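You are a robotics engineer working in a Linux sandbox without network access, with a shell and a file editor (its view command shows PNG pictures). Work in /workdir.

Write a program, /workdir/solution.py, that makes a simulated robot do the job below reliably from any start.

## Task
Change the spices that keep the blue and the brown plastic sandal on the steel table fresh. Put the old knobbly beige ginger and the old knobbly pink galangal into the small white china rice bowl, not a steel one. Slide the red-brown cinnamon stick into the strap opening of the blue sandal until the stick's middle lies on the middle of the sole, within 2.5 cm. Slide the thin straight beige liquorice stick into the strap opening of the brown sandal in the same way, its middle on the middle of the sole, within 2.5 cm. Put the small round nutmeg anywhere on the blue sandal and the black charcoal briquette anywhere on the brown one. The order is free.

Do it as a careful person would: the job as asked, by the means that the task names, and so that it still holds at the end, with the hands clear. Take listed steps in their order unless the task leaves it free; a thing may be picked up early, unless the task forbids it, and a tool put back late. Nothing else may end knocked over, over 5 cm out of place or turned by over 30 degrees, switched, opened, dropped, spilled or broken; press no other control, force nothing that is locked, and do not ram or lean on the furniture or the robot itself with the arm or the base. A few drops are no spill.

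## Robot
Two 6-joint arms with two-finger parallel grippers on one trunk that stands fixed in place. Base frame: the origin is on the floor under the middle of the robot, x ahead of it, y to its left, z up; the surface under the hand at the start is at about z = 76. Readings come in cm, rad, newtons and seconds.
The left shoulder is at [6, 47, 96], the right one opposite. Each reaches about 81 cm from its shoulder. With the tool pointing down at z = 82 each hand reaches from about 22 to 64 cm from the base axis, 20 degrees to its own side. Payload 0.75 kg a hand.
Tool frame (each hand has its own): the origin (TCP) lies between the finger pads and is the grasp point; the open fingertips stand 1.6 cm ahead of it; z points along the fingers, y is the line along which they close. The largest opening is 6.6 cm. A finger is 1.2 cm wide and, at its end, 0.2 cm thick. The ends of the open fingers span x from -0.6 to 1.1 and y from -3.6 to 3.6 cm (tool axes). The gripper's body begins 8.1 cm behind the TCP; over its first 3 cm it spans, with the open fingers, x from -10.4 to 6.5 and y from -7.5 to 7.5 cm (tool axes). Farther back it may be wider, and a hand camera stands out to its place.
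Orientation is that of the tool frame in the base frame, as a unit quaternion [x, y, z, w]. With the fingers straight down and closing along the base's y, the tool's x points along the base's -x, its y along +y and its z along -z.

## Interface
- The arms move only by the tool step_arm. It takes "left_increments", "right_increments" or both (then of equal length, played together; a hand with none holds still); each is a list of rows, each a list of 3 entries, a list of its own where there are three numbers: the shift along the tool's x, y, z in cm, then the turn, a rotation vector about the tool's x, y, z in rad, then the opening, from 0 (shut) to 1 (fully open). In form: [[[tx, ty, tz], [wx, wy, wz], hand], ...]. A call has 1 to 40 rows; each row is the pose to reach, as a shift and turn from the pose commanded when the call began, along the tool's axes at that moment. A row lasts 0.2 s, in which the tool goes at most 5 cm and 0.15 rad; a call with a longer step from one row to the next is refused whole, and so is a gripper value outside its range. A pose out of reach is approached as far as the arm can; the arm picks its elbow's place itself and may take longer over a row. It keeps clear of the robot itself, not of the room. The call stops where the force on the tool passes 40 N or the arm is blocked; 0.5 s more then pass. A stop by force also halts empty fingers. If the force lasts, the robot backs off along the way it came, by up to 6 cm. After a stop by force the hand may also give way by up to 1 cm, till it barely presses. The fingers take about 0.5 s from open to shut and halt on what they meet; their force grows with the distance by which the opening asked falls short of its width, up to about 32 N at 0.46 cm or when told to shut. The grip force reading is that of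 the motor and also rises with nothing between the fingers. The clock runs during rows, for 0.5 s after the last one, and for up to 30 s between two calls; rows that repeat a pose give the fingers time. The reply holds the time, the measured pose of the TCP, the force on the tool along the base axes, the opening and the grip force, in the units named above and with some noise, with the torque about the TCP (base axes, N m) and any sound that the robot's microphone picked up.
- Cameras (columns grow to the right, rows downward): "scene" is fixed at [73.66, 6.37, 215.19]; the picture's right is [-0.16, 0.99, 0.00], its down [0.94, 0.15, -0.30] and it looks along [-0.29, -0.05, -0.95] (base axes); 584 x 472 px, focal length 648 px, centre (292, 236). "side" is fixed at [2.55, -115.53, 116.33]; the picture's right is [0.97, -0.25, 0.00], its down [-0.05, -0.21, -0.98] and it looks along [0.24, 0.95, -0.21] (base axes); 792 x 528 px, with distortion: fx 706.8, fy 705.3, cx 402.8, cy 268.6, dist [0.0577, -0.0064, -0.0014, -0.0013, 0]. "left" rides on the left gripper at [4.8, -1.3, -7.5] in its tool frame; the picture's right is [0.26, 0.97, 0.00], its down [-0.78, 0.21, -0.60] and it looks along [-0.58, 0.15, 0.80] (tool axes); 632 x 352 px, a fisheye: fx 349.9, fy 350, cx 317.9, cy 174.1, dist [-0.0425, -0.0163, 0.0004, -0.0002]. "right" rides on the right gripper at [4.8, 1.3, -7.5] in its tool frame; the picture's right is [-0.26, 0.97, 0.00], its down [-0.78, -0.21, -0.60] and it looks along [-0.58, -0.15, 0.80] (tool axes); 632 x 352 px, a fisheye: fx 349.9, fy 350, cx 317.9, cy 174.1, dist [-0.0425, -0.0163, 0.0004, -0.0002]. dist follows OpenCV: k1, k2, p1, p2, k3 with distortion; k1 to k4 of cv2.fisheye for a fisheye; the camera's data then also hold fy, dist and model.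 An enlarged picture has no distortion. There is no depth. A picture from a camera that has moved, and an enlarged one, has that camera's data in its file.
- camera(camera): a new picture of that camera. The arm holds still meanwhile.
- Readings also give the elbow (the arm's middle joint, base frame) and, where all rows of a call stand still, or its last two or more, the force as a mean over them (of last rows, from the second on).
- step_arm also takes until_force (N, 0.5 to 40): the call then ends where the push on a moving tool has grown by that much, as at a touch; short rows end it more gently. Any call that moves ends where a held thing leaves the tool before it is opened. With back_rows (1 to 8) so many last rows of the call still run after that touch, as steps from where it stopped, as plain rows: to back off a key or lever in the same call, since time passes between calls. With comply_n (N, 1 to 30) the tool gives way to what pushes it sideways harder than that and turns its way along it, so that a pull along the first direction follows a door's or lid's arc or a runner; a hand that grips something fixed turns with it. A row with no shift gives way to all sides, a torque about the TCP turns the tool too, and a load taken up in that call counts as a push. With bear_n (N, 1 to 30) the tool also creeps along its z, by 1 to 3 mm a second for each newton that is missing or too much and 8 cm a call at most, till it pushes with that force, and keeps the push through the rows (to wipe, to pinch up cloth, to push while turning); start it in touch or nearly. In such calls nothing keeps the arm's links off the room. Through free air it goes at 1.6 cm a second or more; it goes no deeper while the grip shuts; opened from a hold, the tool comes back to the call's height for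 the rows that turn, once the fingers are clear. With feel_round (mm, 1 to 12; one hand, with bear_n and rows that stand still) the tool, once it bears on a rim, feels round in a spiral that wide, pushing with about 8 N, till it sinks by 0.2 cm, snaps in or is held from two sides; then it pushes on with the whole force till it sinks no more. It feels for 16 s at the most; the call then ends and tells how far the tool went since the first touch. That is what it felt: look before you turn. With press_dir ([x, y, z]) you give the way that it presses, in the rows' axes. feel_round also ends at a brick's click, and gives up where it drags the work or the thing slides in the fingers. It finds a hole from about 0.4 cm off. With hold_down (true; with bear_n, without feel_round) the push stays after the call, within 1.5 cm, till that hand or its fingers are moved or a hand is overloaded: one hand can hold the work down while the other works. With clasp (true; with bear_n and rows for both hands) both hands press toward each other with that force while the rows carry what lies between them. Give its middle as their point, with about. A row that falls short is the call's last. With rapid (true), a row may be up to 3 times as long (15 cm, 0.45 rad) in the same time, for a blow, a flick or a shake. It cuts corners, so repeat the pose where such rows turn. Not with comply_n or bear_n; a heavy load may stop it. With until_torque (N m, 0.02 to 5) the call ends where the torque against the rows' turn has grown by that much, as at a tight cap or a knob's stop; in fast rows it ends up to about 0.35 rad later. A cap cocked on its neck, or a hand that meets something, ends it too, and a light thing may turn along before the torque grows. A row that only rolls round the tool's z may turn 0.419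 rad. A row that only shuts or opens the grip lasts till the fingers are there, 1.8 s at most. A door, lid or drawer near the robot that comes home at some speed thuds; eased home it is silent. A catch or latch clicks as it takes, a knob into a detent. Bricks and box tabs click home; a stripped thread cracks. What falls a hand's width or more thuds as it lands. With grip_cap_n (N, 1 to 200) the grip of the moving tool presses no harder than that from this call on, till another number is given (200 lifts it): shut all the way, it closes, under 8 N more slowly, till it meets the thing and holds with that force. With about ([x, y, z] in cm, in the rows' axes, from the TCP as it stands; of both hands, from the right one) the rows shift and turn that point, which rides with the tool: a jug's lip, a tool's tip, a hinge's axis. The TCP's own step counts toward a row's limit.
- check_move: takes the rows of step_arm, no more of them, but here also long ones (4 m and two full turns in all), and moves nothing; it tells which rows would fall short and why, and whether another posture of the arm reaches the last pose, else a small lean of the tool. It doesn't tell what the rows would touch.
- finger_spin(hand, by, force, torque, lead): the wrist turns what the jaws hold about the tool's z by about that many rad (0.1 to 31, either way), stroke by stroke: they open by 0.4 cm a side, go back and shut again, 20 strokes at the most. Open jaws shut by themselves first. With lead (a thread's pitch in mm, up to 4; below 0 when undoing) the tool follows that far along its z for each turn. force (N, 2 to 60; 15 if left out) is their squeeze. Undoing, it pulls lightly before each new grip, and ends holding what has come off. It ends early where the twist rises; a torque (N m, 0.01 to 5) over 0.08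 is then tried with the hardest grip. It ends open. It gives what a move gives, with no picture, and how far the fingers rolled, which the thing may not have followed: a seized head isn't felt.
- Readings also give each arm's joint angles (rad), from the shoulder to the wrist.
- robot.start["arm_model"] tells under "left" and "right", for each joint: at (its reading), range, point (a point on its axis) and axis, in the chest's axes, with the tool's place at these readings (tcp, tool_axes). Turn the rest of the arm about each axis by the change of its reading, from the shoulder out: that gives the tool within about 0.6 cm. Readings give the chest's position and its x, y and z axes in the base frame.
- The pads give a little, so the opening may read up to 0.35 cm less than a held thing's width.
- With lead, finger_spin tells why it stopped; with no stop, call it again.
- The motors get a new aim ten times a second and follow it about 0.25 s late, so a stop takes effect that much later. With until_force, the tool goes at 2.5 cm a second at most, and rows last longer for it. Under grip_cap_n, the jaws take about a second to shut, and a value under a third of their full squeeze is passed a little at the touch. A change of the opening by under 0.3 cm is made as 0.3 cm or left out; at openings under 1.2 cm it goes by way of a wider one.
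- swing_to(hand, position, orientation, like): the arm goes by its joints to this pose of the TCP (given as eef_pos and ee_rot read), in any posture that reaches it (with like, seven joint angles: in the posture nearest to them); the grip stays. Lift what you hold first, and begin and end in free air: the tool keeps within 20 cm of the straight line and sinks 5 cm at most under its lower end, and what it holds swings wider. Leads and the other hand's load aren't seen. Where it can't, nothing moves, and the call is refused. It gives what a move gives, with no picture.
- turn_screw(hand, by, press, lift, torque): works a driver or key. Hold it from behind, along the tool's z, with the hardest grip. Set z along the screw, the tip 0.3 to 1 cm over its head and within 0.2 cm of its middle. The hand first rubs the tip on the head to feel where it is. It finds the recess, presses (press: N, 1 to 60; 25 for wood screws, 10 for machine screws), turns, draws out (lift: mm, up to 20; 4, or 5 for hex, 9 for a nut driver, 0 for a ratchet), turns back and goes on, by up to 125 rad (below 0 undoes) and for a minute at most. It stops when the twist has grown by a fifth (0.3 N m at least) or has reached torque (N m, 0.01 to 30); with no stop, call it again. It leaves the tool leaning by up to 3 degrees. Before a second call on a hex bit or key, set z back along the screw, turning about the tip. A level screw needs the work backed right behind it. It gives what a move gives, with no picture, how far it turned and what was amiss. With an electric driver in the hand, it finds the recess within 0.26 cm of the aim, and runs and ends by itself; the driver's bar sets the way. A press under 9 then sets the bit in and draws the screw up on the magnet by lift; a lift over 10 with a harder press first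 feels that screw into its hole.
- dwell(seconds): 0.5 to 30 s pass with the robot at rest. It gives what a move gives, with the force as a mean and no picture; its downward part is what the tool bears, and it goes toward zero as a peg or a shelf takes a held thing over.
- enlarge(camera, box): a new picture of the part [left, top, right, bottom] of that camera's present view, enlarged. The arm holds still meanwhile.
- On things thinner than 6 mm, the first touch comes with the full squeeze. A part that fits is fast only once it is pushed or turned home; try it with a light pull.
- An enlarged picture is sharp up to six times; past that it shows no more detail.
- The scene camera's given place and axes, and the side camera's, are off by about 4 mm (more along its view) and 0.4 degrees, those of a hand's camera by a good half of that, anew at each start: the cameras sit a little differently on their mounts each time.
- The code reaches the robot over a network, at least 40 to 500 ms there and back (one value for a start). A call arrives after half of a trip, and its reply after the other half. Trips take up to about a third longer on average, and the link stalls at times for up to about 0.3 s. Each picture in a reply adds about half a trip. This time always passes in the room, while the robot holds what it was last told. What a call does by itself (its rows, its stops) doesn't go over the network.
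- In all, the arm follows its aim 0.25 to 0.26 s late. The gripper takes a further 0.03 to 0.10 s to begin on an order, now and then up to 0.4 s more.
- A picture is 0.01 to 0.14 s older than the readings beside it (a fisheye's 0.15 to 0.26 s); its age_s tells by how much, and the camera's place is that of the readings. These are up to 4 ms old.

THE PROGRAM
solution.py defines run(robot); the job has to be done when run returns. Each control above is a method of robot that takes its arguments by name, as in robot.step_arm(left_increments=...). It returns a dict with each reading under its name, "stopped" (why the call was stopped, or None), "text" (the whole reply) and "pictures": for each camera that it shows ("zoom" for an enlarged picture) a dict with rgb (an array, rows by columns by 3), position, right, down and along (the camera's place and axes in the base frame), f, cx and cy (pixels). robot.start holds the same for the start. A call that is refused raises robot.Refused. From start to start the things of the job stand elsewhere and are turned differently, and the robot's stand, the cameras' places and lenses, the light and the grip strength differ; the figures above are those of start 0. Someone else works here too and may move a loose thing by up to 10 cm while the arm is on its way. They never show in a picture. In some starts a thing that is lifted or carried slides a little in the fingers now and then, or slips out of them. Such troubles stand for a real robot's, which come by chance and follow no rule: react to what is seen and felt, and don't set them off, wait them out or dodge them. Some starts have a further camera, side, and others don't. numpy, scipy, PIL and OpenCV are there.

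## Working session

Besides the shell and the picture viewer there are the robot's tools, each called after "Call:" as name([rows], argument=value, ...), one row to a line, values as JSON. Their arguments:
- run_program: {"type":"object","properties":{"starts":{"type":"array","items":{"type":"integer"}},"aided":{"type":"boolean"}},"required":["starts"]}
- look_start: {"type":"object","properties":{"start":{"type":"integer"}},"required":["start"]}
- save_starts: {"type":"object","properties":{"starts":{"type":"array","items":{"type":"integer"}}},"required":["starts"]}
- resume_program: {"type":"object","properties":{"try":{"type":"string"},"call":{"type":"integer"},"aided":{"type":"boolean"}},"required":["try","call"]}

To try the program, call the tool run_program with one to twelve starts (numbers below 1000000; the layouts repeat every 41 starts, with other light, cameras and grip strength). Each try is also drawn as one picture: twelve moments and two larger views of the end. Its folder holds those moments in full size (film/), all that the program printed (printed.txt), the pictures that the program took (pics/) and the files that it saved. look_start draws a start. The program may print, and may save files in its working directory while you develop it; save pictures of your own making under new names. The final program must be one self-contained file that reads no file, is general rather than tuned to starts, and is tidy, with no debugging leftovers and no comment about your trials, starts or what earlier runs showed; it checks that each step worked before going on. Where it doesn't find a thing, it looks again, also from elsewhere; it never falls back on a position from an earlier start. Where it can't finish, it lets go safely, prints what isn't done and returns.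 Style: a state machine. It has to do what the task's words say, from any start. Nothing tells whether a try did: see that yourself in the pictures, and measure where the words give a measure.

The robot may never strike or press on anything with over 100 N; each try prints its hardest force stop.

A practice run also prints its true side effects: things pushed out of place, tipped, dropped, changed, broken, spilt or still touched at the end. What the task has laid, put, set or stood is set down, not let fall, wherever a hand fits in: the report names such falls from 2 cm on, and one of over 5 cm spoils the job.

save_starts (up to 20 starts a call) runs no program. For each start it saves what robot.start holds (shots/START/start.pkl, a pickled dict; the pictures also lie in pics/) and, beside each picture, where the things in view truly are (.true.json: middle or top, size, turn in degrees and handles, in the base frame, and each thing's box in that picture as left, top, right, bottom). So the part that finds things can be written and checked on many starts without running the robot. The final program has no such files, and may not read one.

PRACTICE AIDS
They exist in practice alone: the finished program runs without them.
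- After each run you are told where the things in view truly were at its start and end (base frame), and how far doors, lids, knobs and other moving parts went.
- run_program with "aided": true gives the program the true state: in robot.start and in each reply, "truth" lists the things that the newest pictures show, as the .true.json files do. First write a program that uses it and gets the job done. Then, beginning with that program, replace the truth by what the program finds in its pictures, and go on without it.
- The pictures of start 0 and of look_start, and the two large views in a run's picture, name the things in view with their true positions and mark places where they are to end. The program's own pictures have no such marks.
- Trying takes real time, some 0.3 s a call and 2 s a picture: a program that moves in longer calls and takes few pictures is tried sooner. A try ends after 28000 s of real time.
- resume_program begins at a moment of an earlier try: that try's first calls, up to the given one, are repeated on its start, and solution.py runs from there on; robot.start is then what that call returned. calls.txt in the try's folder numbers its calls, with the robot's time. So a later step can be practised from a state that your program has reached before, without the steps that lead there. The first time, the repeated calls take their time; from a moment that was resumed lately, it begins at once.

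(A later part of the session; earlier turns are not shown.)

```bash
cd /workdir && cat src/p2_space.py src/p3_plan.py
```

```text
# ------------------------------------------------------------------------------------------------
# Free space
# ------------------------------------------------------------------------------------------------

WHEEL_HEIGHT, WHEEL_RADIUS = TABLE + 28.5, 17.0

# Parts of the machines, in x and y from the wheel's middle or the shaver's spindle, z above the table.
# Boxes: two corners.  Rods: two ends and a radius.  Discs: middle, axis, radius, half thickness.
PRESS = {"boxes": [((-15, 1.7, 0), (9.5, 23.7, 1.7)), ((-5.2, 4.2, 0), (5.2, 21.4, 36)),
                   ((-26.5, 8.2, 23.5), (30, 17.2, 27.3)), ((-16, 8.5, 0), (-5, 17, 11.5))],
         "rods": [((0, 0, 11.5), (0, -6.1, 11.5), 1.4), ((-5, 5, 14), (-18, 8.7, 24), 0.6),
                  ((-5, 20.5, 14), (-18, 16.7, 24), 0.6)],
         "discs": [((0, 0, 28.5), 1, 18.0, 1.1)]}
SHAVER = {"boxes": [((-12, -10.8, 0), (12, 10.8, 1.7)), ((-1.5, -13, 37), (9, 8, 44)),
                    ((-11, -70, 0), (25, -20, 32))],
          "rods": [((0, 0, 30), (0, 0, 48), 1.3), ((-3, 0, 47), (3, 0, 47), 3.0),
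                   ((6.5, 9.3, 0), (6.5, 9.3, 17), 1.7), ((6.5, 9.3, 17), (6.5, 6.5, 24), 1.7),
                   ((6.5, 6.5, 24), (6.5, 6.5, 42), 1.9), ((6.5, -8, 0), (6.5, -8, 42), 3.0),
                   ((0, -13, 29), (0, -22, 29), 2.0)],
          "discs": [((-1.5, 0, 7), 2, 8.8, 2.0), ((-1.5, 0, 3.5), 2, 7.3, 1.5), ((0, 0, 19.1), 2, 5.7, 3.6),
                    ((0, 0, 30.5), 2, 4.2, 1.0), ((0, -13.4, 40), 1, 13.0, 1.3)]}
PLATFORM = ((-30, -62, -10), (18, 62, 7.5))
SHAVER_FROM_WHEEL, TABLE_EDGE_FROM_WHEEL = np.array([-3.0, -59.3]), 35.0


def outside(*gaps):
    """Signed distance from a shape whose extent along each of its axes is passed by these gaps."""
    widest = gaps[0]
    for gap in gaps[1:]:
        widest = np.maximum(widest, gap)
    return np.sqrt(sum(np.maximum(gap, 0) ** 2 for gap in gaps)) + np.minimum(widest, 0)


def segment_distance(coords, a, b):
    a, line = np.asarray(a, float), np.subtract(b, a)
    share = np.clip(sum((c - s) * d for c, s, d in zip(coords, a, line)) / max(line @ line, 1e-9), 0, 1)
    return np.sqrt(sum((c - s - share * d) ** 2 for c, s, d in zip(coords, a, line)))


def sandal_frame(sandal, x, y):
    c, s = np.cos(sandal.yaw), np.sin(sandal.yaw)
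    return c * (x - sandal.x) + s * (y - sandal.y), c * (y - sandal.y) - s * (x - sandal.x)


def sole_gap(sandal, x, y):
    """How far a point lies outside the sole's outline; below zero on the sole."""
    along, across = sandal_frame(sandal, x, y)
    return np.maximum(np.abs(along) - 12.75, np.abs(across) - np.interp(along, *HALF_SOLE[:-2].T))


class Space:
    """A grid of the distance to the nearest obstacle; table and soles are reckoned apart."""

    ORIGIN, SIZE, STEP, RANGE = np.array([4.0, -82.0, TABLE - 1]), (84, 160, 62), 0.7, 8.0

    def __init__(self, grid=None):
        shape = tuple(int(s / self.STEP) for s in self.SIZE)
        self.grid = np.full(shape, self.RANGE, np.float32) if grid is None else grid.copy()
        self.sandals = []

    def stamp(self, low, high, distance, margin=0.0):
        first = np.maximum(((np.asarray(low) - self.RANGE - self.ORIGIN) / self.STEP).astype(int), 0)
        last = np.minimum(((np.asarray(high) + self.RANGE - self.ORIGIN) / self.STEP).astype(int) + 1,
                          self.grid.shape)
        if np.all(last > first):
            coords = np.ix_(*[(o + self.STEP * np.arange(a, b)).astype(np.float32)
                              for o, a, b in zip(self.ORIGIN, first, last)])
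            part = self.grid[tuple(slice(a, b) for a, b in zip(first, last))]
            np.minimum(part, distance(*coords) - margin, out=part, casting="unsafe")

    def add_box(self, low, high, margin):
        self.stamp(low, high, lambda *c: outside(*[np.maximum(a - v, v - b) for v, a, b in zip(c, low, high)]),
                   margin)

    def add_rod(self, a, b, radius, margin=0.0):
        self.stamp(np.minimum(a, b) - radius, np.maximum(a, b) + radius,
                   lambda *c: segment_distance(c, a, b) - radius, margin)

    def add_disc(self, centre, axis, radius, half, margin):
        def distance(*coords):
            offs = [v - c for v, c in zip(coords, centre)]
            along = offs.pop(axis)
            return outside(np.hypot(*offs) - radius, np.abs(along) - half)
        extent = np.where(np.arange(3) == axis, half, radius)
        self.stamp(centre - extent, centre + extent, distance, margin)

    def add_machine(self, parts, xy, margin=0.6):
        base = np.array([xy[0], xy[1], TABLE])
        for low, high in parts.get("boxes", ()):
            self.add_box(base + low, base + high, margin)
        for a, b, radius in parts.get("rods", ()):
            self.add_rod(base + a, base + b, radius, margin)
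        for centre, axis, radius, half in parts.get("discs", ()):
            self.add_disc(base + centre, axis, radius, half, margin)

    def add_thing(self, thing):
        base = np.array([thing.x, thing.y, TABLE])
        if thing.name in SANDALS:
            def strap(x, y, z):
                along, across = sandal_frame(thing, x, y)
                arch = outside(np.abs(across) - 2.3, z - (SOLE + STRAP_HEIGHT - 2.5)) - 2.5
                return outside(arch, np.maximum(STRAP_FROM - along, along - STRAP_TO))
            self.stamp(base - (9, 9, 0), base + (9, 9, 6), strap, 0.1)
            self.sandals.append(thing)
        elif thing.name == "bowl":
            def wall(x, y, z):
                coords = np.hypot(x - thing.x, y - thing.y), z - TABLE
                return np.min([segment_distance(coords, a, b) for a, b in zip(BOWL_WALL, BOWL_WALL[1:])], 0)
            self.stamp(base - (5.4, 5.4, 0), base + (5.4, 5.4, 5.6), wall, 0.25)
        elif thing.upright:
            self.add_disc(thing.centre, 2, 2.0, 4.5, 0.5)
        else:
            balls = thing.balls()
            reach = balls[-1, 0] * thing.axis
            self.add_rod(thing.centre - reach, thing.centre + reach, balls[0, 3], 0.1)

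    def add_arm(self, arm, q):
        centres, radii = arm.balls(q[None], FULL_OPENING)
        for centre, radius in zip(centres[0], radii):
            if radius > 1:
                self.add_rod(centre, centre, radius, 2.0)
        self.add_rod(arm.shoulder, arm.frames(q)[2], 4.0, 2.0)

    def distance(self, points):
        index = np.moveaxis((points - self.ORIGIN) / self.STEP, -1, 0)
        return ndimage.map_coordinates(self.grid, index, order=1, mode="nearest")

    def sole_distance(self, points):
        x, y, z = np.moveaxis(points, -1, 0)
        return np.min([outside(sole_gap(s, x, y), z - SOLE) for s in self.sandals]
                      + [np.full(x.shape, self.RANGE)], 0)

    def clearance(self, arm, q, opening, load=None, floor=None):
        """The least room round the arm; finger tips and load may touch what is no higher than floor."""
        points, radii = arm.balls(np.atleast_2d(q), opening, load)
        table, soles = points[..., 2] - TABLE, self.sole_distance(points)
        if floor is not None:
            low = arm.TIPS + (0 if load is None else len(load))
            table[:, :low] = self.RANGE
            if floor > TABLE + 1:
                soles[:, :low] = self.RANGE
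        room = (np.minimum(self.distance(points), np.minimum(table, soles)) - radii).min(1)
        return np.minimum(room, 3 * arm.self_clearance(np.atleast_2d(q)))


# ------------------------------------------------------------------------------------------------
# Ways through free space
# ------------------------------------------------------------------------------------------------

JOINT_SWEEP = np.array([55, 55, 40, 20, 20, 11])  # about how far the hand goes for 1 rad of each joint
TRAVEL_HEIGHT = TABLE + 16


def joint_line(a, b, step=1.2):
    return np.linspace(a, b, int(norm((b - a) * JOINT_SWEEP) / step) + 2)


class Wayfinder:
    """Finds a way in joint space: up, across and down if that is free, else by two random trees."""

    def __init__(self, space, arm, opening, load=None):
        self.arm = arm
        self.room = lambda q: space.clearance(arm, q, opening, load)
        self.rng = np.random.default_rng(0)

    def rise(self, q):
        """Joint angles that take the hand from q toward the travel height, as far as it is free."""
        pos, rot = self.arm.pose(q)
        best, best_gain = q[None], 0.0
        inward = (self.arm.shoulder - pos) * (1, 1, 0) / norm((self.arm.shoulder - pos)[:2])
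        for way in (UP, UP - rot[:, 2], UP + inward, -rot[:, 2], 0.5 * UP + inward):
            points = pos + np.arange(13)[:, None] * way / norm(way)
            qs, ok = self.arm.solve(points, rot)
            room = self.room(qs)
            ok &= (room >= np.minimum(room[0] - 0.1, 2.5)) & (points[:, 2] <= TRAVEL_HEIGHT + 1)
            ok[1:] &= np.abs(np.diff(qs, axis=0)).max(1) < 0.3
            ok[0] = True
            count = len(ok) if ok.all() else int(np.argmin(ok))
            gain = points[count - 1, 2] - pos[2] + 2 * (min(room[count - 1], 3) - min(room[0], 3))
            gain += 4 * (self.arm.strain(qs[0]) - self.arm.strain(qs[:count]).mean())
            if gain > best_gain + 0.5:
                best, best_gain = np.vstack([q, qs[1:count]]), gain
        return best

    def find(self, start, goal):
        """Joint angles from start to goal in small steps, or None."""
        out, back = self.rise(start), self.rise(goal)
        for margin, rounds in ((3.0, 150), (1.8, 300), (0.7, 600)):
            middle = self.connect(out[-1], back[-1], margin, rounds)
            if middle is not None:
                corners = np.vstack([out[:-1], middle, back[-2::-1]]) if len(back) > 1 \
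                    else np.vstack([out[:-1], middle])
                return np.vstack([start] + [joint_line(a, b, 0.5)[1:] for a, b in zip(corners, corners[1:])])
        return None

    def connect(self, start, goal, margin, rounds):
        ends = np.array([start, goal])
        end_room = self.room(ends) - 0.15
        end_pos = self.arm.pose(ends)[0]
        lowest = min(end_pos[:, 2].min(), TRAVEL_HEIGHT) - (3.5 - margin) * 2

        def free(a, b):
            """The part of the line from a toward b that is free."""
            qs = joint_line(a, b)
            away = norm((qs[:, None] - ends) * JOINT_SWEEP)
            need = np.minimum(margin, (end_room + 0.1 * np.maximum(away - 2, 0)).min(1))
            ok = (self.room(qs) >= need) & (self.arm.pose(qs)[0][:, 2] >= lowest)
            return qs if ok.all() else qs[:max(int(np.argmin(ok)) - 1, 0)]

        def joined(a, b):
            part = free(a, b)
            return len(part) > 0 and np.allclose(part[-1], b)

        if joined(start, goal):
            return ends
        low = np.maximum(ends.min(0) - (0.3, 0.7, 0.2, 0.6, 0.5, 1.0), self.arm.low)
        high = np.minimum(ends.max(0) + (0.3, 0.1, 0.8, 0.6, 0.5, 1.0), self.arm.high)
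        low[2] = max(low[2], 0.9)
        high[2] = max(high[2], 1.4)
        trees = [([start], [0]), ([goal], [0])]
        for count in range(rounds):
            aim = self.rng.uniform(low, high)
            for second, (nodes, parents) in enumerate(trees[::1 if count % 2 else -1]):
                near = int(np.argmin(norm((np.array(nodes) - aim) * JOINT_SWEEP)))
                part = free(nodes[near], aim)
                if len(part) < 2:
                    break
                nodes.append(part[-1])
                parents.append(near)
                if second and np.allclose(part[-1], aim):
                    return self.shorten(self.branch(*trees[0])[::-1] + self.branch(*trees[1])[1:], joined)
                aim = part[-1]
        return None

    @staticmethod
    def branch(nodes, parents):
        index = [len(nodes) - 1]
        while index[-1]:
            index.append(parents[index[-1]])
        return [nodes[i] for i in index]

    def shorten(self, corners, joined):
        path = np.vstack([corners[0]] + [joint_line(a, b, 4.0)[1:] for a, b in zip(corners, corners[1:])])
        for _ in range(60):
            i, j = np.sort(self.rng.integers(len(path), size=2))
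            if j > i + 1 and joined(path[i], path[j]):
                path = np.vstack([path[:i], joint_line(path[i], path[j], 4.0), path[j + 1:]])
        return path


# ------------------------------------------------------------------------------------------------
# Grasps and places
# ------------------------------------------------------------------------------------------------

class Batch:
    """A dataclass of arrays with one row for each candidate."""

    def take(self, index):
        return replace(self, **{k: v[index] for k, v in vars(self).items() if isinstance(v, np.ndarray)})


@dataclass
class Grasps(Batch):
    """Tool poses in the frame of the thing as it lies in the hand.

    On the table that frame is the thing's own, turned by `spin`; the shutting fingers turn it further
    by `skew` about `anchor`.  `way_out` leads from the grasp to where the hand hovers."""
    spin: np.ndarray
    skew: np.ndarray
    anchor: np.ndarray
    pos: np.ndarray
    rot: np.ndarray
    way_out: np.ndarray
    opening: np.ndarray
    cost: np.ndarray

    def route(self, thing):
        """TCP points (..., 3, 3) and tool axes from the grasp on this thing out to the hover."""
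        heading = turn(2, thing.yaw + self.spin + self.skew)
        pos = thing.centre + apply(turn(2, thing.yaw + self.spin), self.anchor) + apply(heading, self.pos - self.anchor)
        points = pos[..., None, :] + apply(heading[..., None, :, :], self.way_out)
        return points, np.broadcast_to((heading @ self.rot)[..., None, :, :], points.shape + (3,))

    def load(self, thing):
        """The thing's spheres in the tool frame, for a single grasp."""
        balls = thing.balls()
        return np.column_stack([(balls[:, :3] - self.pos) @ self.rot, balls[:, 3]])


@dataclass
class Places(Batch):
    """Poses in which a thing may be let go: its middle, its axes and the height of what bears it.

    A stick comes in along `slide`, from where its nose is still clear of the strap, and may start
    with its nose raised by `nose_up`."""
    pos: np.ndarray
    rot: np.ndarray
    cost: np.ndarray
    floor: float
    slide: np.ndarray = None
    nose_up: np.ndarray = None

    def route(self, thing, grasp):
        """TCP points and tool axes from the place out to the hover, for a single grasp."""
        rot = self.rot @ grasp.rot
        pos = self.pos + apply(self.rot, grasp.pos)
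        sunk = self.floor + tip_depth(rot, release_opening(thing)) - 0.25 - pos[..., 2]
        pos = pos + np.maximum(sunk, 0)[..., None] * UP
        if self.slide is None:
            points = pos[..., None, :] + way_out(rot, 1.5 if thing.name not in ROOTS else 2.5)
            return points, np.broadcast_to(rot[..., None, :, :], points.shape + (3,))
        across = np.cross(self.slide, UP)
        raised = Rotation.from_rotvec(across * (self.nose_up / norm(across))[..., None]).as_matrix()
        grip = apply(self.rot, grasp.anchor - grasp.pos)
        start = pos + grip - apply(raised, grip) - self.slide
        return (np.stack([pos, pos + 0.6 * UP, start + 0.8 * UP, start + 5 * UP], -2),
                np.stack([rot, rot, raised @ rot, raised @ rot], -3))


def way_out(rot, lift, level=0.0):
    """Offsets of the TCP: none, up by lift, then back along the tool (or level, as that goes to 1)."""
    back = -rot[..., 2] * (1 - np.multiply.outer(level, 0.8 * UP))
    up = np.broadcast_to(np.multiply.outer(lift, UP), back.shape)
    return np.stack([0 * up, up, up + 4.5 * back / norm(back)[..., None]], -2)


def tip_depth(rot, opening):
    """How far the lowest corner of the finger tips lies under the TCP."""
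    down = -rot[..., 2, :]
    return (down[..., 0] * FINGER_MIDDLE + 0.6 * np.abs(down[..., 0]) + down[..., 2] * FINGER_TIP
            + (opening / 2 + 0.2) * np.abs(down[..., 1]))


def release_opening(thing):
    return min(thing.shape.width + (2.2 if thing.name in ROOTS else 1.5), FULL_OPENING)


def sample(wide, count, *ranges):
    """Values for some parameters, each given as (usual values, widest range or list of values)."""
    if not wide:
        return combinations(*[usual for usual, _ in ranges])
    rng = np.random.default_rng(1)
    return np.array([rng.choice(span, count) if isinstance(span, list) else rng.uniform(*span, count)
                     for _, span in ranges], float)


def grasps_for(thing, wide):
    """The usual grasps of a thing, or a wide choice for tight spots."""
    s, rad, count = thing.shape, np.radians, 40000
    none, half_turns = ((0,), [0]), ((0, 180), [0, 180])
    any_turn, openings = (range(0, 360, 15), (0, 360)), (s.openings, (s.openings[1] - 0.4, FULL_OPENING))
    if thing.name in STICKS:
        end = -s.length / 2
        ranges = (half_turns, none, half_turns, (range(-50, 51, 10), list(range(-50, 51, 4))), ((0, -8, 8), [0, -8, 8]),
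                  (s.openings, list(s.openings)), ((end + 1.3,), [end + 1.3, end + 1.0]), none)
        depth, gap, least_bite, count = 1.25, 0.0, 0.18, 3000
    elif thing.upright:
        ranges = (any_turn, none, none, (range(-70, 71, 10), (-88, 88)), ((0,), (-12, 12)),
                  openings, none, ((2.6,), (0, 3)))
        depth, gap, least_bite = 0.3, 0.0, -np.inf
    elif thing.name == "nutmeg":
        ranges = (any_turn, none, none, (range(-40, 41, 10), (-55, 55)), ((0, -8, 8), (-15, 15)),
                  (s.openings, (3.2, 4.8)), none, none)
        depth, gap, least_bite = 0.7, 0.1, 0.3
    else:
        ranges = (half_turns, ((0, -12, 12, -24, 24), (-48, 48)), none, (range(-60, 61, 10), (-72, 72)),
                  ((0, -8, 8), (-18, 18)), openings, ((0,), (1.2 - s.length / 2, s.length / 2 - 1.2)), none)
        depth, gap, least_bite = 0.7, 0.15, 0.3
    spin, skew, flip, pitch, roll, opening, along, height, low = sample(wide, count, *ranges, ((0,), [0, 0, 1]))
    spin, skew, flip, pitch, roll = rad([spin, skew, flip, pitch, roll])
    anchor = np.stack([along, 0 * along, height], 1)
    rot = turn(0, roll) @ turn(1, pitch) @ FINGERS_DOWN @ turn(2, flip)
    pos = anchor - apply(rot, (FINGER_MIDDLE, 0, depth))
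    sunk = gap + tip_depth(rot, opening) - pos[:, 2] - s.height / 2
    pos += ((sunk if thing.name in STICKS else np.maximum(sunk, 0)) / np.cos(roll))[:, None] * turn(0, roll)[..., 2]
    flat = turn(0, -roll)
    bite = tip_depth(flat @ rot, 0 * opening) - apply(flat, pos)[:, 2]
    pads = np.array([(FINGER_MIDDLE + side * (0.6 + 0.36 * back), y, FINGER_TIP - back)
                     for side in (-1, 0, 1) for y in (-0.5, 0.5) for back in (0, 1, 2, 3)])
    pads = pads * np.stack([np.ones_like(opening), opening, np.ones_like(opening)], 1)[:, None]
    pads = anchor[:, None] + apply(turn(2, skew)[:, None], (pos - anchor)[:, None] + apply(rot[:, None], pads))
    balls = thing.balls()
    play = segment_distance(np.moveaxis(pads, -1, 0), balls[0, :3], balls[-1, :3]).min(1) - balls[0, 3]
    cost = 1.2 * pitch ** 2 + 20 * roll ** 2 + 4 * skew ** 2 + 0.3 * (flip > 0) + 0.3 * low
    cost += 2.5 * np.maximum(min(1.4, (s.openings[0] - 2 * balls[0, 3]) / 2) - play, 0) ** 2
    cost += 0.6 * np.maximum(s.openings[0] - opening, 0) / (s.openings[0] - s.openings[1])
    if thing.name in STICKS:
        cost += 2 * (1.3 - s.length / 2 - along)
    elif thing.upright:
        cost += 0.5 * np.abs(wrap(spin, np.pi / 3)) + 0.3 * np.abs(height - 2.6)
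    else:
        cost += 0.5 * along ** 2 + 0.5 * wrap(spin, np.pi) ** 2
    grasps = Grasps(spin, skew, anchor, pos, rot, way_out(rot, 1.5 - low, low), opening, cost)
    return grasps.take((bite >= least_bite) & (play > 0.25))


def places_for(thing, things, wide):
    """The poses that put a thing where the task wants it."""
    s, goal, rad = thing.shape, things[GOAL[thing.name]], np.radians
    if thing.name in ROOTS:
        yaw, roll, pitch = rad(combinations(range(0, 360, 15), (0, -20, 20), (0, -15, 15)))
        others = [things[n] for n in ROOTS if n != thing.name and n in things and in_bowl(things[n], goal)]
        height = TABLE + (4.7 if others else 3.0) + 2.5 * np.abs(pitch)
        pos = np.column_stack([np.tile(goal.xy, (len(yaw), 1)), height])
        return Places(pos, turn(2, yaw) @ turn(0, roll) @ turn(1, pitch), 3 * roll ** 2 + 10 * pitch ** 2, TABLE)
    if thing.name in STICKS:
        along, yaw, roll, nose_up, gap = sample(
            wide, 3000, ((0, -0.6), (-1.5, 0)), ((0, -10, 10), (-24, 24)), (range(-36, 37, 12), (-56, 56)),
            ((0,), (0, 11)), ((1.6,), (0.6, 1.6)))
        yaw, roll, nose_up = rad([yaw, roll, nose_up])
        pos = np.append(goal.xy, SOLE + s.height / 2) + along[:, None] * goal.axis
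        slide = (along + s.length / 2 - STRAP_FROM + gap)[:, None] * goal.axis
        cost = 1.6 * along ** 2 + 14 * yaw ** 2 + 4 * roll ** 2 + 20 * nose_up ** 2 + (1.6 - gap) ** 2
        return Places(pos, turn(2, goal.yaw + yaw) @ turn(0, roll), cost, SOLE, slide, nose_up)
    if thing.fallen:
        spots = [(-8.6, 0, 0, goal.yaw + rad(a)) for a in (90, 270, 70, 250, 110, 290)]
    else:
        spots = [(-8.4, 0, 0), (-7.4, 0, 0.4), (9.8, 0, 2.0 if thing.upright else 1.0)]
        if not thing.upright:
            spots += [(-6.2, 0, 0.6), (-4, 2.2, 1.5), (-4, -2.2, 1.5)]
        spots = [(*spot, rad(a)) for spot in spots for a in range(0, 360, 5 if wide else 15)]
    along, across, cost, yaw = np.array(spots).T
    pos = np.array([(*goal.to_world(a, b), SOLE + s.height / 2) for a, b in zip(along, across)])
    return Places(pos, turn(2, yaw), cost, SOLE)


def in_bowl(thing, bowl):
    return norm(thing.xy - bowl.xy) < 3.6


@dataclass
class Plan:
    """One carry: which arm takes the thing how, and where it lets go."""
    arm: Arm
    grasp: Grasps
    place: Places
    cost: float
    is_stop: bool = False


class Planner:
    """Chooses arm, grasp and place for a thing, with a stop on the table where one carry will not do."""

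    STOP_COST, EASY = 4.0, 3.5

    def __init__(self, arms, spaces, things, table_edge):
        self.arms, self.spaces, self.things, self.table_edge = arms, spaces, things, table_edge

    def route_cost(self, arm, route, opening, floor, cost, limit, load=None, loaded_from=0):
        """Adds the cost of each route to `cost`; infinite where out of reach, not free or over the limit."""
        q, ok = arm.solve(*route)
        cost = cost + arm.strain(q).max(1)
        alive = np.flatnonzero(ok.all(1) & (np.abs(np.diff(q, axis=1)).max((1, 2)) < 0.7) & (cost < limit))
        room, opening = np.full(len(q), np.inf), np.broadcast_to(opening, len(q))
        for i in range(q.shape[1]):
            if len(alive):
                room[alive] = np.minimum(room[alive], self.spaces[arm.name].clearance(
                    arm, q[alive, i], opening[alive], load if i >= loaded_from else None, floor))
                alive = alive[room[alive] > 0]
        out = np.full(len(q), np.inf)
        out[alive] = cost[alive] + 1.6 * np.maximum(1.8 - room[alive], 0) ** 2
        return out

    def best_place(self, arm, thing, grasp, places, limit=np.inf):
        """Cost and pose of the best of these places for one grasp."""
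        places = places.take(places.cost < limit)
        if not len(places.cost):
            return np.inf, None
        route = places.route(thing, grasp)
        tilt = 0.5 * (1 + route[1][:, 0, 2, 2])
        loaded_from = 3 if places.slide is not None else 2 if thing.name in ROOTS else 0
        cost = self.route_cost(arm, route, release_opening(thing), places.floor, places.cost + tilt, limit,
                               grasp.load(thing), loaded_from)
        index = int(np.argmin(cost))
        return cost[index], places.take(index)

    def direct(self, thing, places, wide, limit=np.inf):
        """The cheapest single carry under the limit, or None."""
        best, grasps = None, grasps_for(thing, wide)
        for arm in self.arms:
            if norm(places.pos[:, :2] - arm.shoulder[:2]).min() > arm.upper + arm.fore + arm.hand:
                continue
            costs = self.route_cost(arm, grasps.route(thing), grasps.opening, thing.floor, grasps.cost, limit)
            tried = []
            for index in np.argsort(costs):
                grasp = grasps.take(index)
                if costs[index] >= limit or len(tried) > 80:
                    break
                key = np.append(grasp.rot[2], 0.1 * grasp.anchor)
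                if any(norm(key - other) < 0.025 for other in tried):
                    continue
                tried.append(key)
                cost, place = self.best_place(arm, thing, grasp, places, limit - costs[index])
                if costs[index] + cost < limit:
                    limit = costs[index] + cost
                    best = Plan(arm, grasp, place, limit)
        return best

    def to_goal(self, thing, limit=np.inf):
        best = self.direct(thing, places_for(thing, self.things, False), False, limit)
        if best is None or best.cost > self.EASY:
            best = self.direct(thing, places_for(thing, self.things, True), True,
                               best.cost if best else limit) or best
        return best

    def free_spots(self, thing):
        """Points of bare table, the roomiest and those nearest to both shoulders first."""
        x, y = combinations(np.arange(self.table_edge + 6, 56, 1.5), np.arange(-30, 31, 1.5))
        points = np.column_stack([x, y, np.full(len(x), TABLE + 1.5)])
        room = np.min([np.minimum(s.distance(points), s.sole_distance(points)) for s in self.spaces.values()], 0)
        far = np.max([norm(points - arm.shoulder) for arm in self.arms], 0)
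        cost = np.where(room > 4.0, np.maximum(7 - room, 0) ** 2 + 0.5 * np.maximum(far - 58, 0), np.inf)
        spots = []
        for index in np.argsort(cost):
            if np.isfinite(cost[index]) and all(norm(points[index, :2] - s) > 5 for s in spots):
                spots.append(points[index, :2])
        return [s for s in spots if norm(s - thing.xy) > 3][:4]

    def stops(self, thing):
        """Places on the table, each costed with the carry from there to the goal."""
        rows = []
        for spot in self.free_spots(thing):
            for yaw in np.radians((0, 45, 90, 135) if thing.shape.length > 5 else (0,)):
                stop = replace(thing, x=spot[0], y=spot[1], yaw=yaw, floor=TABLE)
                onward = self.direct(stop, places_for(stop, self.things, False), False)
                if onward is None and yaw == 0:
                    onward = self.to_goal(stop)
                if onward:
                    turns = np.radians(np.arange(0, 360, 180 if thing.shape.length > 5 else 15))
                    rows += [(*stop.centre, yaw + t, onward.cost + self.STOP_COST) for t in turns]
        rows = np.array(rows).reshape(-1, 5)
        return Places(rows[:, :3], turn(2, rows[:, 3]), rows[:, 4], TABLE)

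    def plan(self, thing, may_stop=True):
        best = self.to_goal(thing)
        if may_stop and (best is None or best.cost > self.STOP_COST + 1):
            stops = self.stops(thing)
            for wide in (False, True):
                if len(stops.cost) and (best is None or best.cost > self.STOP_COST + wide * self.EASY):
                    first = self.direct(thing, stops, wide, best.cost if best else np.inf)
                    best = replace(first, is_stop=True) if first else best
        return best
```

```bash
cd /workdir && cat src/p4_hand.py src/p5_sight.py
```

```text
# ------------------------------------------------------------------------------------------------
# Moving a hand
# ------------------------------------------------------------------------------------------------

class Interrupted(Exception):
    """A move did not end as planned: something was in the way, or the load left the fingers."""


class Hand:
    """Moves one arm along joint paths.

    The joints are soft and have friction, so each is commanded beyond its aim by a lead, which is
    learnt from the readings for either direction.  `arm` and `offset` correct the readings by what
    the hand's camera has shown; commands go by the uncorrected arm."""

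    LEAD = np.radians([[-0.15, -2.6, -0.88, -0.2, -0.3, -0.22], [0.15, -0.24, 0.05, 0.2, 0.15, 0.22]])
    STRETCHED = 0.85  # the elbow's reading below which the arm is nearly straight

    def __init__(self, robot, name):
        self.robot, self.name = robot, name
        self.nominal = Arm(name, robot.start)
        self.correct(np.zeros(6), np.zeros(3))
        self.read(robot.start)
        self.command, self.learnt = self.reading, np.zeros((2, 6))
        self.opening = FULL_OPENING
        self.trail = [self.reading]

    def corrected_arm(self, offset, shift):
        arm = copy.copy(self.nominal)
        arm.shoulder, arm.low, arm.high = arm.shoulder + shift, arm.low + offset, arm.high + offset
        return arm

    def correct(self, offset, shift):
        self.offset, self.arm = offset, self.corrected_arm(offset, shift)

    def read(self, reply):
        self.reading = np.array(reply[f"{self.name}_joint angles"])[JOINTS]
        self.width = reply[f"{self.name}_gripper_width"]

    @property
    def q(self):
        return self.reading + self.offset

    @property
    def pose(self):
        return self.arm.pose(self.q)

    def leads(self, reading):
        """The leads at which each joint begins to turn backward and forward; the shoulder's grow with its load."""
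        pos, _, elbow, wrist = self.nominal.frames(reading)
        lever = norm((0.25 * elbow + 0.55 * wrist + 0.2 * pos - self.nominal.shoulder)[:2])
        return np.sort(self.LEAD * (1, 0.12 + lever / 45.5, 1, 1, 1, 1) + self.learnt, axis=0)

    def send(self, commands, **options):
        """Plays one row for each set of commanded joint angles."""
        origin, axes = self.nominal.pose(self.command)
        pos, rot = self.nominal.pose(commands)
        rows = [[shift.tolist(), twist.tolist(), float(self.opening / FULL_OPENING)]
                for shift, twist in zip((pos - origin) @ axes, rotvec(axes.T @ rot))]
        try:
            reply = self.robot.step_arm(**{f"{self.name}_increments": rows}, **options)
        except self.robot.Refused as refusal:
            raise Interrupted(f"move refused: {refusal}") from refusal
        self.read(reply)
        self.command = self.reading if reply["stopped"] else commands[-1]
        if reply["stopped"]:
            raise Interrupted(reply["stopped"])

    def align(self):
        """Sends the arm to where it already is, so that its commanded pose is known exactly."""
        command = self.reading + self.leads(self.reading).mean(0)
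        pos, rot = self.nominal.pose(command)
        try:
            self.read(self.robot.swing_to(hand=self.name, position=pos.tolist(), like=np.insert(command, 2, 0).tolist(),
                                          orientation=Rotation.from_matrix(rot).as_quat().tolist()))
            self.command = command
        except self.robot.Refused as refusal:
            print(f"the {self.name} arm keeps its commanded pose: {refusal}")

    def follow(self, path, pace=0.7, touching=False):
        """Goes through the joint angles of `path`; pace, one value or one for each, is in cm a row."""
        corners = np.vstack([self.reading, np.atleast_2d(path) - self.offset])
        lines = [joint_line(a, b, 0.25)[1:] for a, b in zip(corners, corners[1:])]
        aims = np.vstack(lines)
        paces = np.repeat(np.broadcast_to(pace, len(lines)), [len(line) for line in lines])
        stalls = 0
        while True:
            try:
                self.play(aims, paces)
                break
            except Interrupted as reason:
                reached = np.argmin(norm((aims - self.reading) * JOINT_SWEEP))
                self.trail.extend(aims[:reached])
                aims, paces = aims[reached:], np.maximum(paces[reached:], 1.3)
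                stalls = stalls + 1 if reached < 2 else 0
                if stalls > 3 or not self.is_friction(reason):
                    raise
        self.trail.extend(aims)
        if not touching:
            moved = aims[-1] - np.vstack([corners[0], aims])[-5:][0]
            share = np.where([moved < 0, moved > 0], 0.7, 0.25) * (np.abs(moved) > 0.003)
            self.learnt = np.clip(self.learnt + share * (aims[-1] - self.reading), -0.015, 0.015)

    def is_friction(self, reason):
        """Near full stretch the joints' friction alone can read as a force that stops the arm."""
        return "force" in str(reason) and self.reading[2] < self.STRETCHED

    def play(self, aims, paces):
        """Adds the leads to the aims and sends them as evenly paced rows."""
        commands, before = [self.command], self.reading
        lead = np.clip(self.command - before, *self.leads(before))
        for aim in aims:
            lead, before = np.clip(lead + 12 * (aim - before), *self.leads(aim)), aim
            commands.append(aim + lead)
        commands = np.array(commands)
        clock = np.append(0, np.cumsum(self.lengths(commands) / paces + 1e-6))
        ticks = np.append(np.linspace(0, clock[-1], int(clock[-1]) + 2)[1:], clock[-1])
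        rows = np.column_stack([np.interp(ticks, clock, column) for column in commands.T])
        for part in np.array_split(rows, (len(rows) + 39) // 40):
            self.send(part)

    def lengths(self, q):
        """The length of each step of a joint path: the tool's shift, or its turn at 32 cm a rad."""
        pos, rot = self.nominal.pose(q)
        turned = norm(rotvec(np.swapaxes(rot[:-1], 1, 2) @ rot[1:]))
        return np.max([norm(np.diff(pos, axis=0)), 32 * turned, 25 * np.abs(np.diff(q, axis=0)).max(1)], 0)

    def miss(self, q):
        """How far the finger tips are from where these joint angles would put them."""
        (pos, rot), (aim_pos, aim_rot) = self.pose, self.arm.pose(q)
        return norm(pos - aim_pos) + 4 * norm(rotvec(rot.T @ aim_rot))

    def settle(self, q, tolerance=0.25):
        for _ in range(3):
            if self.miss(q) > tolerance:
                self.follow(q)
        if self.miss(q) > tolerance + 1.0:
            raise Interrupted("the hand does not get to its aim")

    def line(self, points, rots):
        """Joint angles for straight moves of the tool through these poses."""
        path = [self.arm.solve(points[0], rots[0])[0][None]]
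        for a, b, first, last in zip(points, points[1:], rots, rots[1:]):
            shares = np.linspace(0, 1, int(norm(b - a) / 0.7) + 2)[1:, None]
            turns = Rotation.from_rotvec(shares * rotvec(first.T @ last)).as_matrix()
            path.append(self.arm.solve(a + shares * (b - a), first @ turns)[0])
        return np.vstack(path)

    def touch_down(self, pos, rot, beyond):
        """Sinks to a pose and up to `beyond` cm further in small steps; at a touch it stops and eases off."""
        for count, height in enumerate(np.arange(0.25, -beyond - 0.01, -0.25)):
            before = self.pose[0][2]
            self.follow(self.arm.solve(pos + height * UP, rot)[0], 0.5, touching=True)
            now = self.pose[0][2]
            if now - pos[2] - height > 0.4 or (count and before - now < 0.1 and now - pos[2] - height > 0.12):
                self.follow(self.arm.solve(self.pose[0] + 0.08 * UP, self.pose[1])[0], touching=True)
                return True
        return False

    def grip(self, opening, rows, **options):
        self.opening = min(opening, FULL_OPENING)
        try:
            self.send(np.tile(self.command, (rows, 1)), **options)
        except Interrupted as reason:
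            if "force" not in str(reason):
                raise
            self.send(np.tile(self.command, (rows, 1)), **options)

    def open(self, opening):
        self.grip(opening, 2)

    def shut(self, force):
        self.grip(0.0, 4, grip_cap_n=force)


# ------------------------------------------------------------------------------------------------
# Matching outlines to pictures
# ------------------------------------------------------------------------------------------------

def ramp(values, zero, one):
    return np.clip((values - zero) / (one - zero), 0, 1)


def circle(count):
    angles = np.arange(count) * 2 * np.pi / count
    return np.column_stack([np.cos(angles), np.sin(angles), 0 * angles])


GLOBE = np.vstack([circle(12) * np.cos(a) + UP * np.sin(a) for a in (-1.1, -0.55, 0, 0.55, 1.1)] + [UP, -UP])


def globes(centres, radii):
    """Points on some spheres."""
    return (np.reshape(centres, (-1, 1, 3)) + np.reshape(radii, (-1, 1, 1)) * GLOBE).reshape(-1, 3)


def machine_hulls(parts, xy, margin=0.4):
    """The parts of a machine as sets of points, each to be taken as convex."""
    hulls = [combinations(*zip(np.subtract(low, margin), np.add(high, margin))).T for low, high in parts["boxes"]]
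    hulls += [globes([a, b], radius + margin) for a, b, radius in parts["rods"]]
    hulls += [centre + np.roll(np.vstack([circle(16) * radius + half * UP, circle(16) * radius - half * UP]), axis + 1, 1)
              for centre, axis, radius, half in parts["discs"]]
    return [hull + (*xy, TABLE) for hull in hulls]


STRAP = np.array([(along, side * across, SOLE + height * scale)
                  for along, scale in ((STRAP_FROM, 1.0), (STRAP_TO, 0.8)) for side in (-1, 1)
                  for across, height in ((4.7, 0), (4.5, 2.0), (3.3, 3.4), (1.3, STRAP_HEIGHT))])


def hull_of(thing):
    """Points of a thing that span its outline from any side; of the bowl, its rim."""
    if thing.name in SANDALS:
        points = np.vstack([[(along, side * across, z) for along, across in HALF_SOLE for side in (-1, 1)
                             for z in (TABLE, SOLE)]])
    elif thing.name == "bowl":
        points = circle(48) * BOWL_WALL[-1, 0] + BOWL_RIM * UP
    else:
        s = thing.shape
        if thing.name == "charcoal":
            points = np.vstack([circle(12) * 1.85 + z * UP for z in (-4.5, 4.5)])
            points = points[:, ::-1] if thing.fallen else points
        elif thing.name == "nutmeg":
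            points = GLOBE * (s.width + 0.3, s.width + 0.3, s.height) / 2
        else:
            rings = ((1, 1),) if thing.name in STICKS else ((0.5, 1), (1, 0.5))
            points = np.vstack([(circle(12)[:, ::-1] * girth + (end * along, 0, 0)) * (s.length, s.width, s.height) / 2
                                for along, girth in rings for end in (-1, 1)])
        points = points + thing.centre[2] * UP
    return points @ turn(2, thing.yaw).T + (thing.x, thing.y, 0)


class View:
    """A picture, freed of distortion, with its camera's pose and the convex things that block its sight."""

    def __init__(self, picture, blockers=()):
        self.position = np.array(picture["position"], float)
        self.axes = np.column_stack([picture["right"], picture["down"], picture["along"]])
        self.f, self.middle = picture["f"], np.array([picture["cx"], picture["cy"]]) - 0.5
        rgb = np.asarray(picture["rgb"], np.float32) / 255
        self.valid = np.ones(rgb.shape[:2], np.float32)
        if picture.get("model") == "fisheye":
            lens = np.array([[self.f, 0, self.middle[0]], [0, picture["fy"], self.middle[1]], [0, 0, 1]])
            size = (int(1.4 * rgb.shape[1]), int(1.4 * rgb.shape[0]))
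            self.f, self.middle = 0.9 * self.f, np.array(size) / 2
            flat = np.array([[self.f, 0, self.middle[0]], [0, self.f, self.middle[1]], [0, 0, 1]])
            maps = cv2.fisheye.initUndistortRectifyMap(lens, np.array(picture["dist"], float), np.eye(3), flat, size,
                                                       cv2.CV_32FC1)
            rgb = cv2.remap(cv2.GaussianBlur(rgb, (0, 0), 0.8), *maps, cv2.INTER_LINEAR, borderMode=cv2.BORDER_REPLICATE)
            self.valid = cv2.remap(self.valid, *maps, cv2.INTER_NEAREST)
        self.rgb, self.blockers = cv2.GaussianBlur(rgb, (0, 0), 0.5), list(blockers)
        self.hue, self.saturation, self.value = cv2.split(cv2.cvtColor(self.rgb, cv2.COLOR_RGB2HSV))

    def local(self, points):
        return (points - self.position) @ self.axes

    def pixels(self, local):
        return self.middle + self.f * local[..., :2] / np.maximum(local[..., 2:], 0.3)

    def sample(self, image, points, shifts):
        """The image's values (shifts, points, channels) where these points show after each shift."""
        x, y, z = (np.add.outer(s, p) for s, p in zip(np.float32(shifts @ self.axes[:2]).T, np.float32(self.local(points)).T))
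        scale = np.float32(self.f) / np.maximum(z, 0.3)
        x, y = x * scale + np.float32(self.middle[0]), y * scale + np.float32(self.middle[1])
        return np.concatenate([cv2.remap(image, x[i:i + 30000], y[i:i + 30000], cv2.INTER_LINEAR)
                               for i in range(0, len(x), 30000)]).reshape(*x.shape, -1)

    def cover(self, hulls):
        """The pixels that these convex things fill."""
        mask = np.zeros(self.valid.shape, np.uint8)
        for hull in hulls:
            local = self.local(hull)
            front, back = local[local[:, 2] > 0.5], local[local[:, 2] <= 0.5][:, None]
            if len(front):
                cut = front + (back - front) * ((front[:, 2] - 0.5) / (front[:, 2] - back[..., 2]))[..., None]
                corners = self.pixels(np.vstack([front, cut.reshape(-1, 3)]))
                cv2.fillConvexPoly(mask, cv2.convexHull(np.round(corners).astype(np.int32)), 1)
        return mask

    def colour(self, hue, saturation, value=(-1, 0, 1, 2)):
        """How well each pixel keeps within soft bounds, each given as (0, 1, 1, 0) corners."""
        like = 1.0
        for channel, (a, b, c, d) in zip((self.hue, self.saturation, self.value), (hue, saturation, value)):
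            like = like * ramp(channel, a, b) * ramp(channel, d, c)
        return like

    def outline(self, hull, count):
        """Evenly spaced points on the outline of a convex thing, and their outward directions."""
        ray = hull.mean(0) - self.position
        ray /= norm(ray)
        depth = np.maximum((hull - self.position) @ ray, 0.3)
        flat = (hull - self.position) / depth[:, None]
        across = np.cross(ray, self.axes[:, 0])
        across /= norm(across)
        order = cv2.convexHull(np.float32(flat @ np.column_stack([np.cross(across, ray), across])), returnPoints=False)[:, 0]
        order = np.append(order, order[0])
        way = np.append(0, np.cumsum(norm(np.diff(flat[order], axis=0))))
        marks = (np.arange(count) + 0.5) * way[-1] / count
        points = np.column_stack([np.interp(marks, way, column) for column in hull[order].T])
        normals = np.cross(np.roll(points, -1, 0) - np.roll(points, 1, 0), points - self.position)
        normals *= np.sign(((points - hull.mean(0)) * normals).sum()) / norm(normals)[:, None]
        return points, normals


ANY = (-1, 0, 360, 361)
GREEN = ((75, 90, 160, 175), (0.2, 0.32, 1, 2))
BLUE = ((185, 195, 228, 240), (0.15, 0.3, 1, 2))
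COOL = ((65, 75, 260, 270), (0.1, 0.2, 1, 2))
PALE = (ANY, (-1, 0, 0.36, 0.5), (0.2, 0.35, 1, 2))
COLOURS = {"blue sandal": BLUE,
           "brown sandal": ((4, 11, 31, 36), (0.12, 0.24, 1, 2), (0.03, 0.08, 0.8, 0.92)),
           "ginger": ((26, 31, 47, 55), (0.15, 0.3, 1, 2), (0.1, 0.2, 1, 2)),
           "liquorice": ((26, 31, 52, 62), (0.1, 0.22, 1, 2), (0.1, 0.2, 1, 2)),
           "galangal": ((6, 13, 29, 35), (0.15, 0.3, 1, 2), (0.15, 0.3, 1, 2)),
           "cinnamon": ((2, 9, 26, 32), (0.1, 0.25, 1, 2), (0.03, 0.08, 0.85, 1.0)),
           "nutmeg": ((14, 20, 35, 41), (0.08, 0.2, 1, 2), (0.05, 0.12, 1, 2)),
           "charcoal": (ANY, (-1, 0, 0.6, 0.7), (-1, 0, 0.4, 0.6))}


class Evidence:
    """What one view says for and against poses of one thing."""

    def __init__(self, view, thing, others):
        self.view, others = view, {other.name: other for other in others if other.name != thing.name}
        level = SOLE - 1 if thing.name in SANDALS else BOWL_RIM - 1 if thing.name == "bowl" else thing.centre[2]
        self.scale = view.f / max(norm(np.array([thing.x, thing.y, level]) - view.position), 8)  # pixels a cm
        hulls = view.blockers + [STRAP @ turn(2, s.yaw).T + (s.x, s.y, 0) for s in others.values() if s.name in SANDALS]
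        hulls = [np.maximum(hull, (-np.inf, -np.inf, level)) for hull in hulls if hull[:, 2].max() > level]
        hulls += [self.halo(other) for other in others.values() if other.name in GOAL]
        green = cv2.dilate(np.uint8(view.colour(*GREEN) > 0.5), np.ones((3, 3)))
        visible = view.valid * (1 - (view.cover(hulls) | green))
        if thing.name == "bowl":
            channels = [*self.edges(), 1 - view.colour(*PALE)]
            visible = cv2.erode(visible, np.ones((5, 5)))
        else:
            contrast = 1.0 if thing.name in SANDALS else self.warmer(thing.name) if thing.name != "charcoal" \
                else self.darker(others.get("brown sandal"))
            channels = [view.colour(*COLOURS[thing.name]) * contrast]
        self.image = cv2.merge([np.float32(visible * c) for c in [1] + channels])

    @staticmethod
    def halo(thing):
        """A thing with a margin, so that nothing of it is taken for another one."""
        spokes = hull_of(thing) - thing.centre
        return thing.centre + spokes * (1 + (0.5 if thing.name in ROOTS else 0.3) / norm(spokes))[:, None] \
            + 0.25 * np.sign(spokes @ np.cross(UP, thing.axis))[:, None] * np.cross(UP, thing.axis)

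    def ground(self, image, width, operation=cv2.MORPH_OPEN):
        """The image without its peaks (or, closed, its dips) that are narrower than so many cm."""
        shrink = min(3.0 / self.scale, 1.0)
        small = cv2.blur(cv2.resize(image, None, fx=shrink, fy=shrink, interpolation=cv2.INTER_AREA), (2, 2))
        size = int(width * self.scale * shrink) | 1
        small = cv2.morphologyEx(small, operation, cv2.getStructuringElement(cv2.MORPH_ELLIPSE, (size, size)))
        return cv2.resize(small, image.shape[::-1])

    def darker(self, sandal):
        """How clearly each pixel is darker than the table round it, or greyer than the brown sandal."""
        red, green, _ = cv2.split(np.log(self.view.rgb + 0.02))
        darker = ramp(self.ground(red, 6.0, cv2.MORPH_CLOSE) - red, 0.15, 0.5)
        sole = self.view.cover([hull_of(sandal)] if sandal else []) > 0
        brown = (red - green)[sole & (self.view.colour(*COLOURS["brown sandal"]) > 0.5)]
        if len(brown) < 50:
            return darker * ramp(red - green, 0.3, 0.2)
        return np.maximum(darker, sole) * ramp(np.median(brown) - red + green, 0.05, 0.12)

    def warmer(self, name):
        """How clearly each pixel is warmer in colour than what lies round it, or brighter than a brown sole."""
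        view = self.view
        cool = cv2.dilate(np.uint8(view.colour(*COOL) > 0.5), np.ones((5, 5))) > 0
        steel = view.rgb[(view.colour(*PALE) > 0.9) & (view.value < 0.9) & (view.hue < 90)]
        steel = np.median(steel, 0) if len(steel) else np.full(3, 0.5, np.float32)
        here, around = (np.log(rgb + 0.02) @ np.float32([[1, 0, 0], [-1, 1, 1], [0, -1, 0]])
                        for rgb in (view.rgb, np.where(cool[..., None], steel, view.rgb)))
        width = 2.4 if name in STICKS else 4.5
        redder, yellower, brighter = (here[..., k] - self.ground(around[..., k], width) for k in range(3))
        on_brown = ramp(self.ground(around[..., 0], width, cv2.MORPH_CLOSE), 0.16, 0.22)
        return np.max([ramp(redder, 0.03, 0.09), on_brown * ramp(brighter, 0.12, 0.3),
                       ramp(yellower, 0.08, 0.2) * (name == "liquorice")], 0)

    def edges(self):
        """The direction of the edge at each pixel as cosine and sine of twice its angle, weaker if faint."""
        blur = max(0.1 * self.scale, 0.5)
        light = np.log(self.view.rgb + 0.05)
        smooth = cv2.GaussianBlur(light, (0, 0), blur) - cv2.GaussianBlur(light, (0, 0), 4 * blur)
        dx, dy = (cv2.Sobel(smooth, cv2.CV_32F, *order, scale=self.scale / 8) for order in ((1, 0), (0, 1)))
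        xx, yy, xy = (cv2.GaussianBlur((a * b).mean(2), (0, 0), blur) for a, b in ((dx, dx), (dy, dy), (dx, dy)))
        return (xx - yy) / (xx + yy + 0.0005), 2 * xy / (xx + yy + 0.0005)

    def scores(self, thing, shifts, count, slack):
        """For each shift of the thing: the share of its outline that the view bears out, and the share in sight.

        The outline is tested at `count` points and may be off by `slack` cm."""
        view = self.view
        points, normals = view.outline(hull_of(thing), count)
        if thing.name == "bowl":
            out = view.pixels(view.local(points + 0.1 * normals)) - view.pixels(view.local(points))
            angle = 2 * np.arctan2(out[:, 1], out[:, 0])
            rim, inside = (view.sample(self.image, points - d * normals, shifts) for d in (0, 0.8))
            score = rim[..., 1] * np.cos(angle) + rim[..., 2] * np.sin(angle) - inside[..., 3] - 0.2 * rim[..., 0]
            return score.mean(1) / 0.8, rim[..., 0].mean(1)
        band = max(0.9 if thing.name in SANDALS else 0.6, 1.8 * slack)
        depth = band if thing.name in SANDALS else min(band, 0.4 * thing.shape.width)
        inner, outer = (sum(k / 6 * view.sample(self.image, points + k / 3 * reach * normals, shifts).mean(1)
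                            for k in (1, 2, 3)) for reach in (-depth, band))
        return 1.5 * inner[:, 1] - 0.5 * inner[:, 0] - outer[:, 1], inner[:, 0]


@dataclass
class Match:
    """A pose found for a thing, the share of its outline that is borne out and the share that is in sight."""
    thing: Thing
    score: float
    seen: float

    @property
    def quality(self):
        return self.score / max(self.seen, 0.2)

    @property
    def found(self):
        return self.quality > 0.5 and self.score > 0.22

    @property
    def refutes(self):
        """Whether enough of the spot is in sight to say that the thing is not there."""
        return self.seen > 0.35 and self.quality < 0.25


def grid(low, high, step):
    x, y = np.meshgrid(*[(a + b) / 2 + step * np.arange(-int((b - a) / 2 / step), int((b - a) / 2 / step) + 1)
                         for a, b in zip(low, high)])
    return np.column_stack([x.ravel(), y.ravel()])


def fit(evidence, thing, low, high, swing, peaks=1):
    """The best poses of a thing within a box on the table and within `swing` of its heading."""
    is_sandal = thing.name in SANDALS
    is_round = thing.name in ("bowl", "nutmeg") or thing.upright
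    step = 1.2 if is_sandal else 0.4 if thing.name in STICKS + ("bowl",) else 0.6
    yaw_step = np.radians(12 if thing.name in ROOTS else 8)
    swing = 0 if is_round else min(swing, np.pi if is_sandal else np.pi / 2)
    pull = 0.02 / max(norm(np.subtract(high, low)) / 3, 1) ** 2

    def best(start, shifts, yaws, count, slack, keep=1):
        parts = np.array([[e.scores(replace(start, yaw=yaw), shifts, count, slack) for e in evidence] for yaw in yaws]).sum(1)
        merit = parts[:, 0] - pull * norm(start.xy + shifts - thing.xy) ** 2
        merit -= 0.02 * (wrap(yaws - thing.yaw)[:, None] / max(swing, 0.1)) ** 2
        found = []
        for _ in range(keep):
            k, i = np.unravel_index(np.argmax(merit), merit.shape)
            x, y = start.xy + shifts[i]
            found.append(Match(replace(start, x=x, y=y, yaw=wrap(yaws[k]), sure=True), *parts[k, :, i]))
            merit[np.ix_(np.abs(wrap(yaws - yaws[k])) < 2, norm(shifts - shifts[i]) < 3)] = -np.inf
        return found

    turns = np.arange(-int(swing / yaw_step), int(swing / yaw_step) + 1)
    matches = best(thing, grid(low, high, step) - thing.xy, thing.yaw + yaw_step * turns, 16, 0.7 * step, peaks)
    for index in range(peaks):
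        for share in (0.5, 0.25, 0.1):
            start = matches[index].thing
            turns = np.arange(-2, 3) * (swing > 0) * share * yaw_step
            matches[index], = best(start, grid((-3, -3), (3, 3), 1) * share * step, start.yaw + np.unique(turns), 64,
                                   (0.15 + 0.5 * share) * step)
    return sorted(matches, key=lambda m: -m.score)
```

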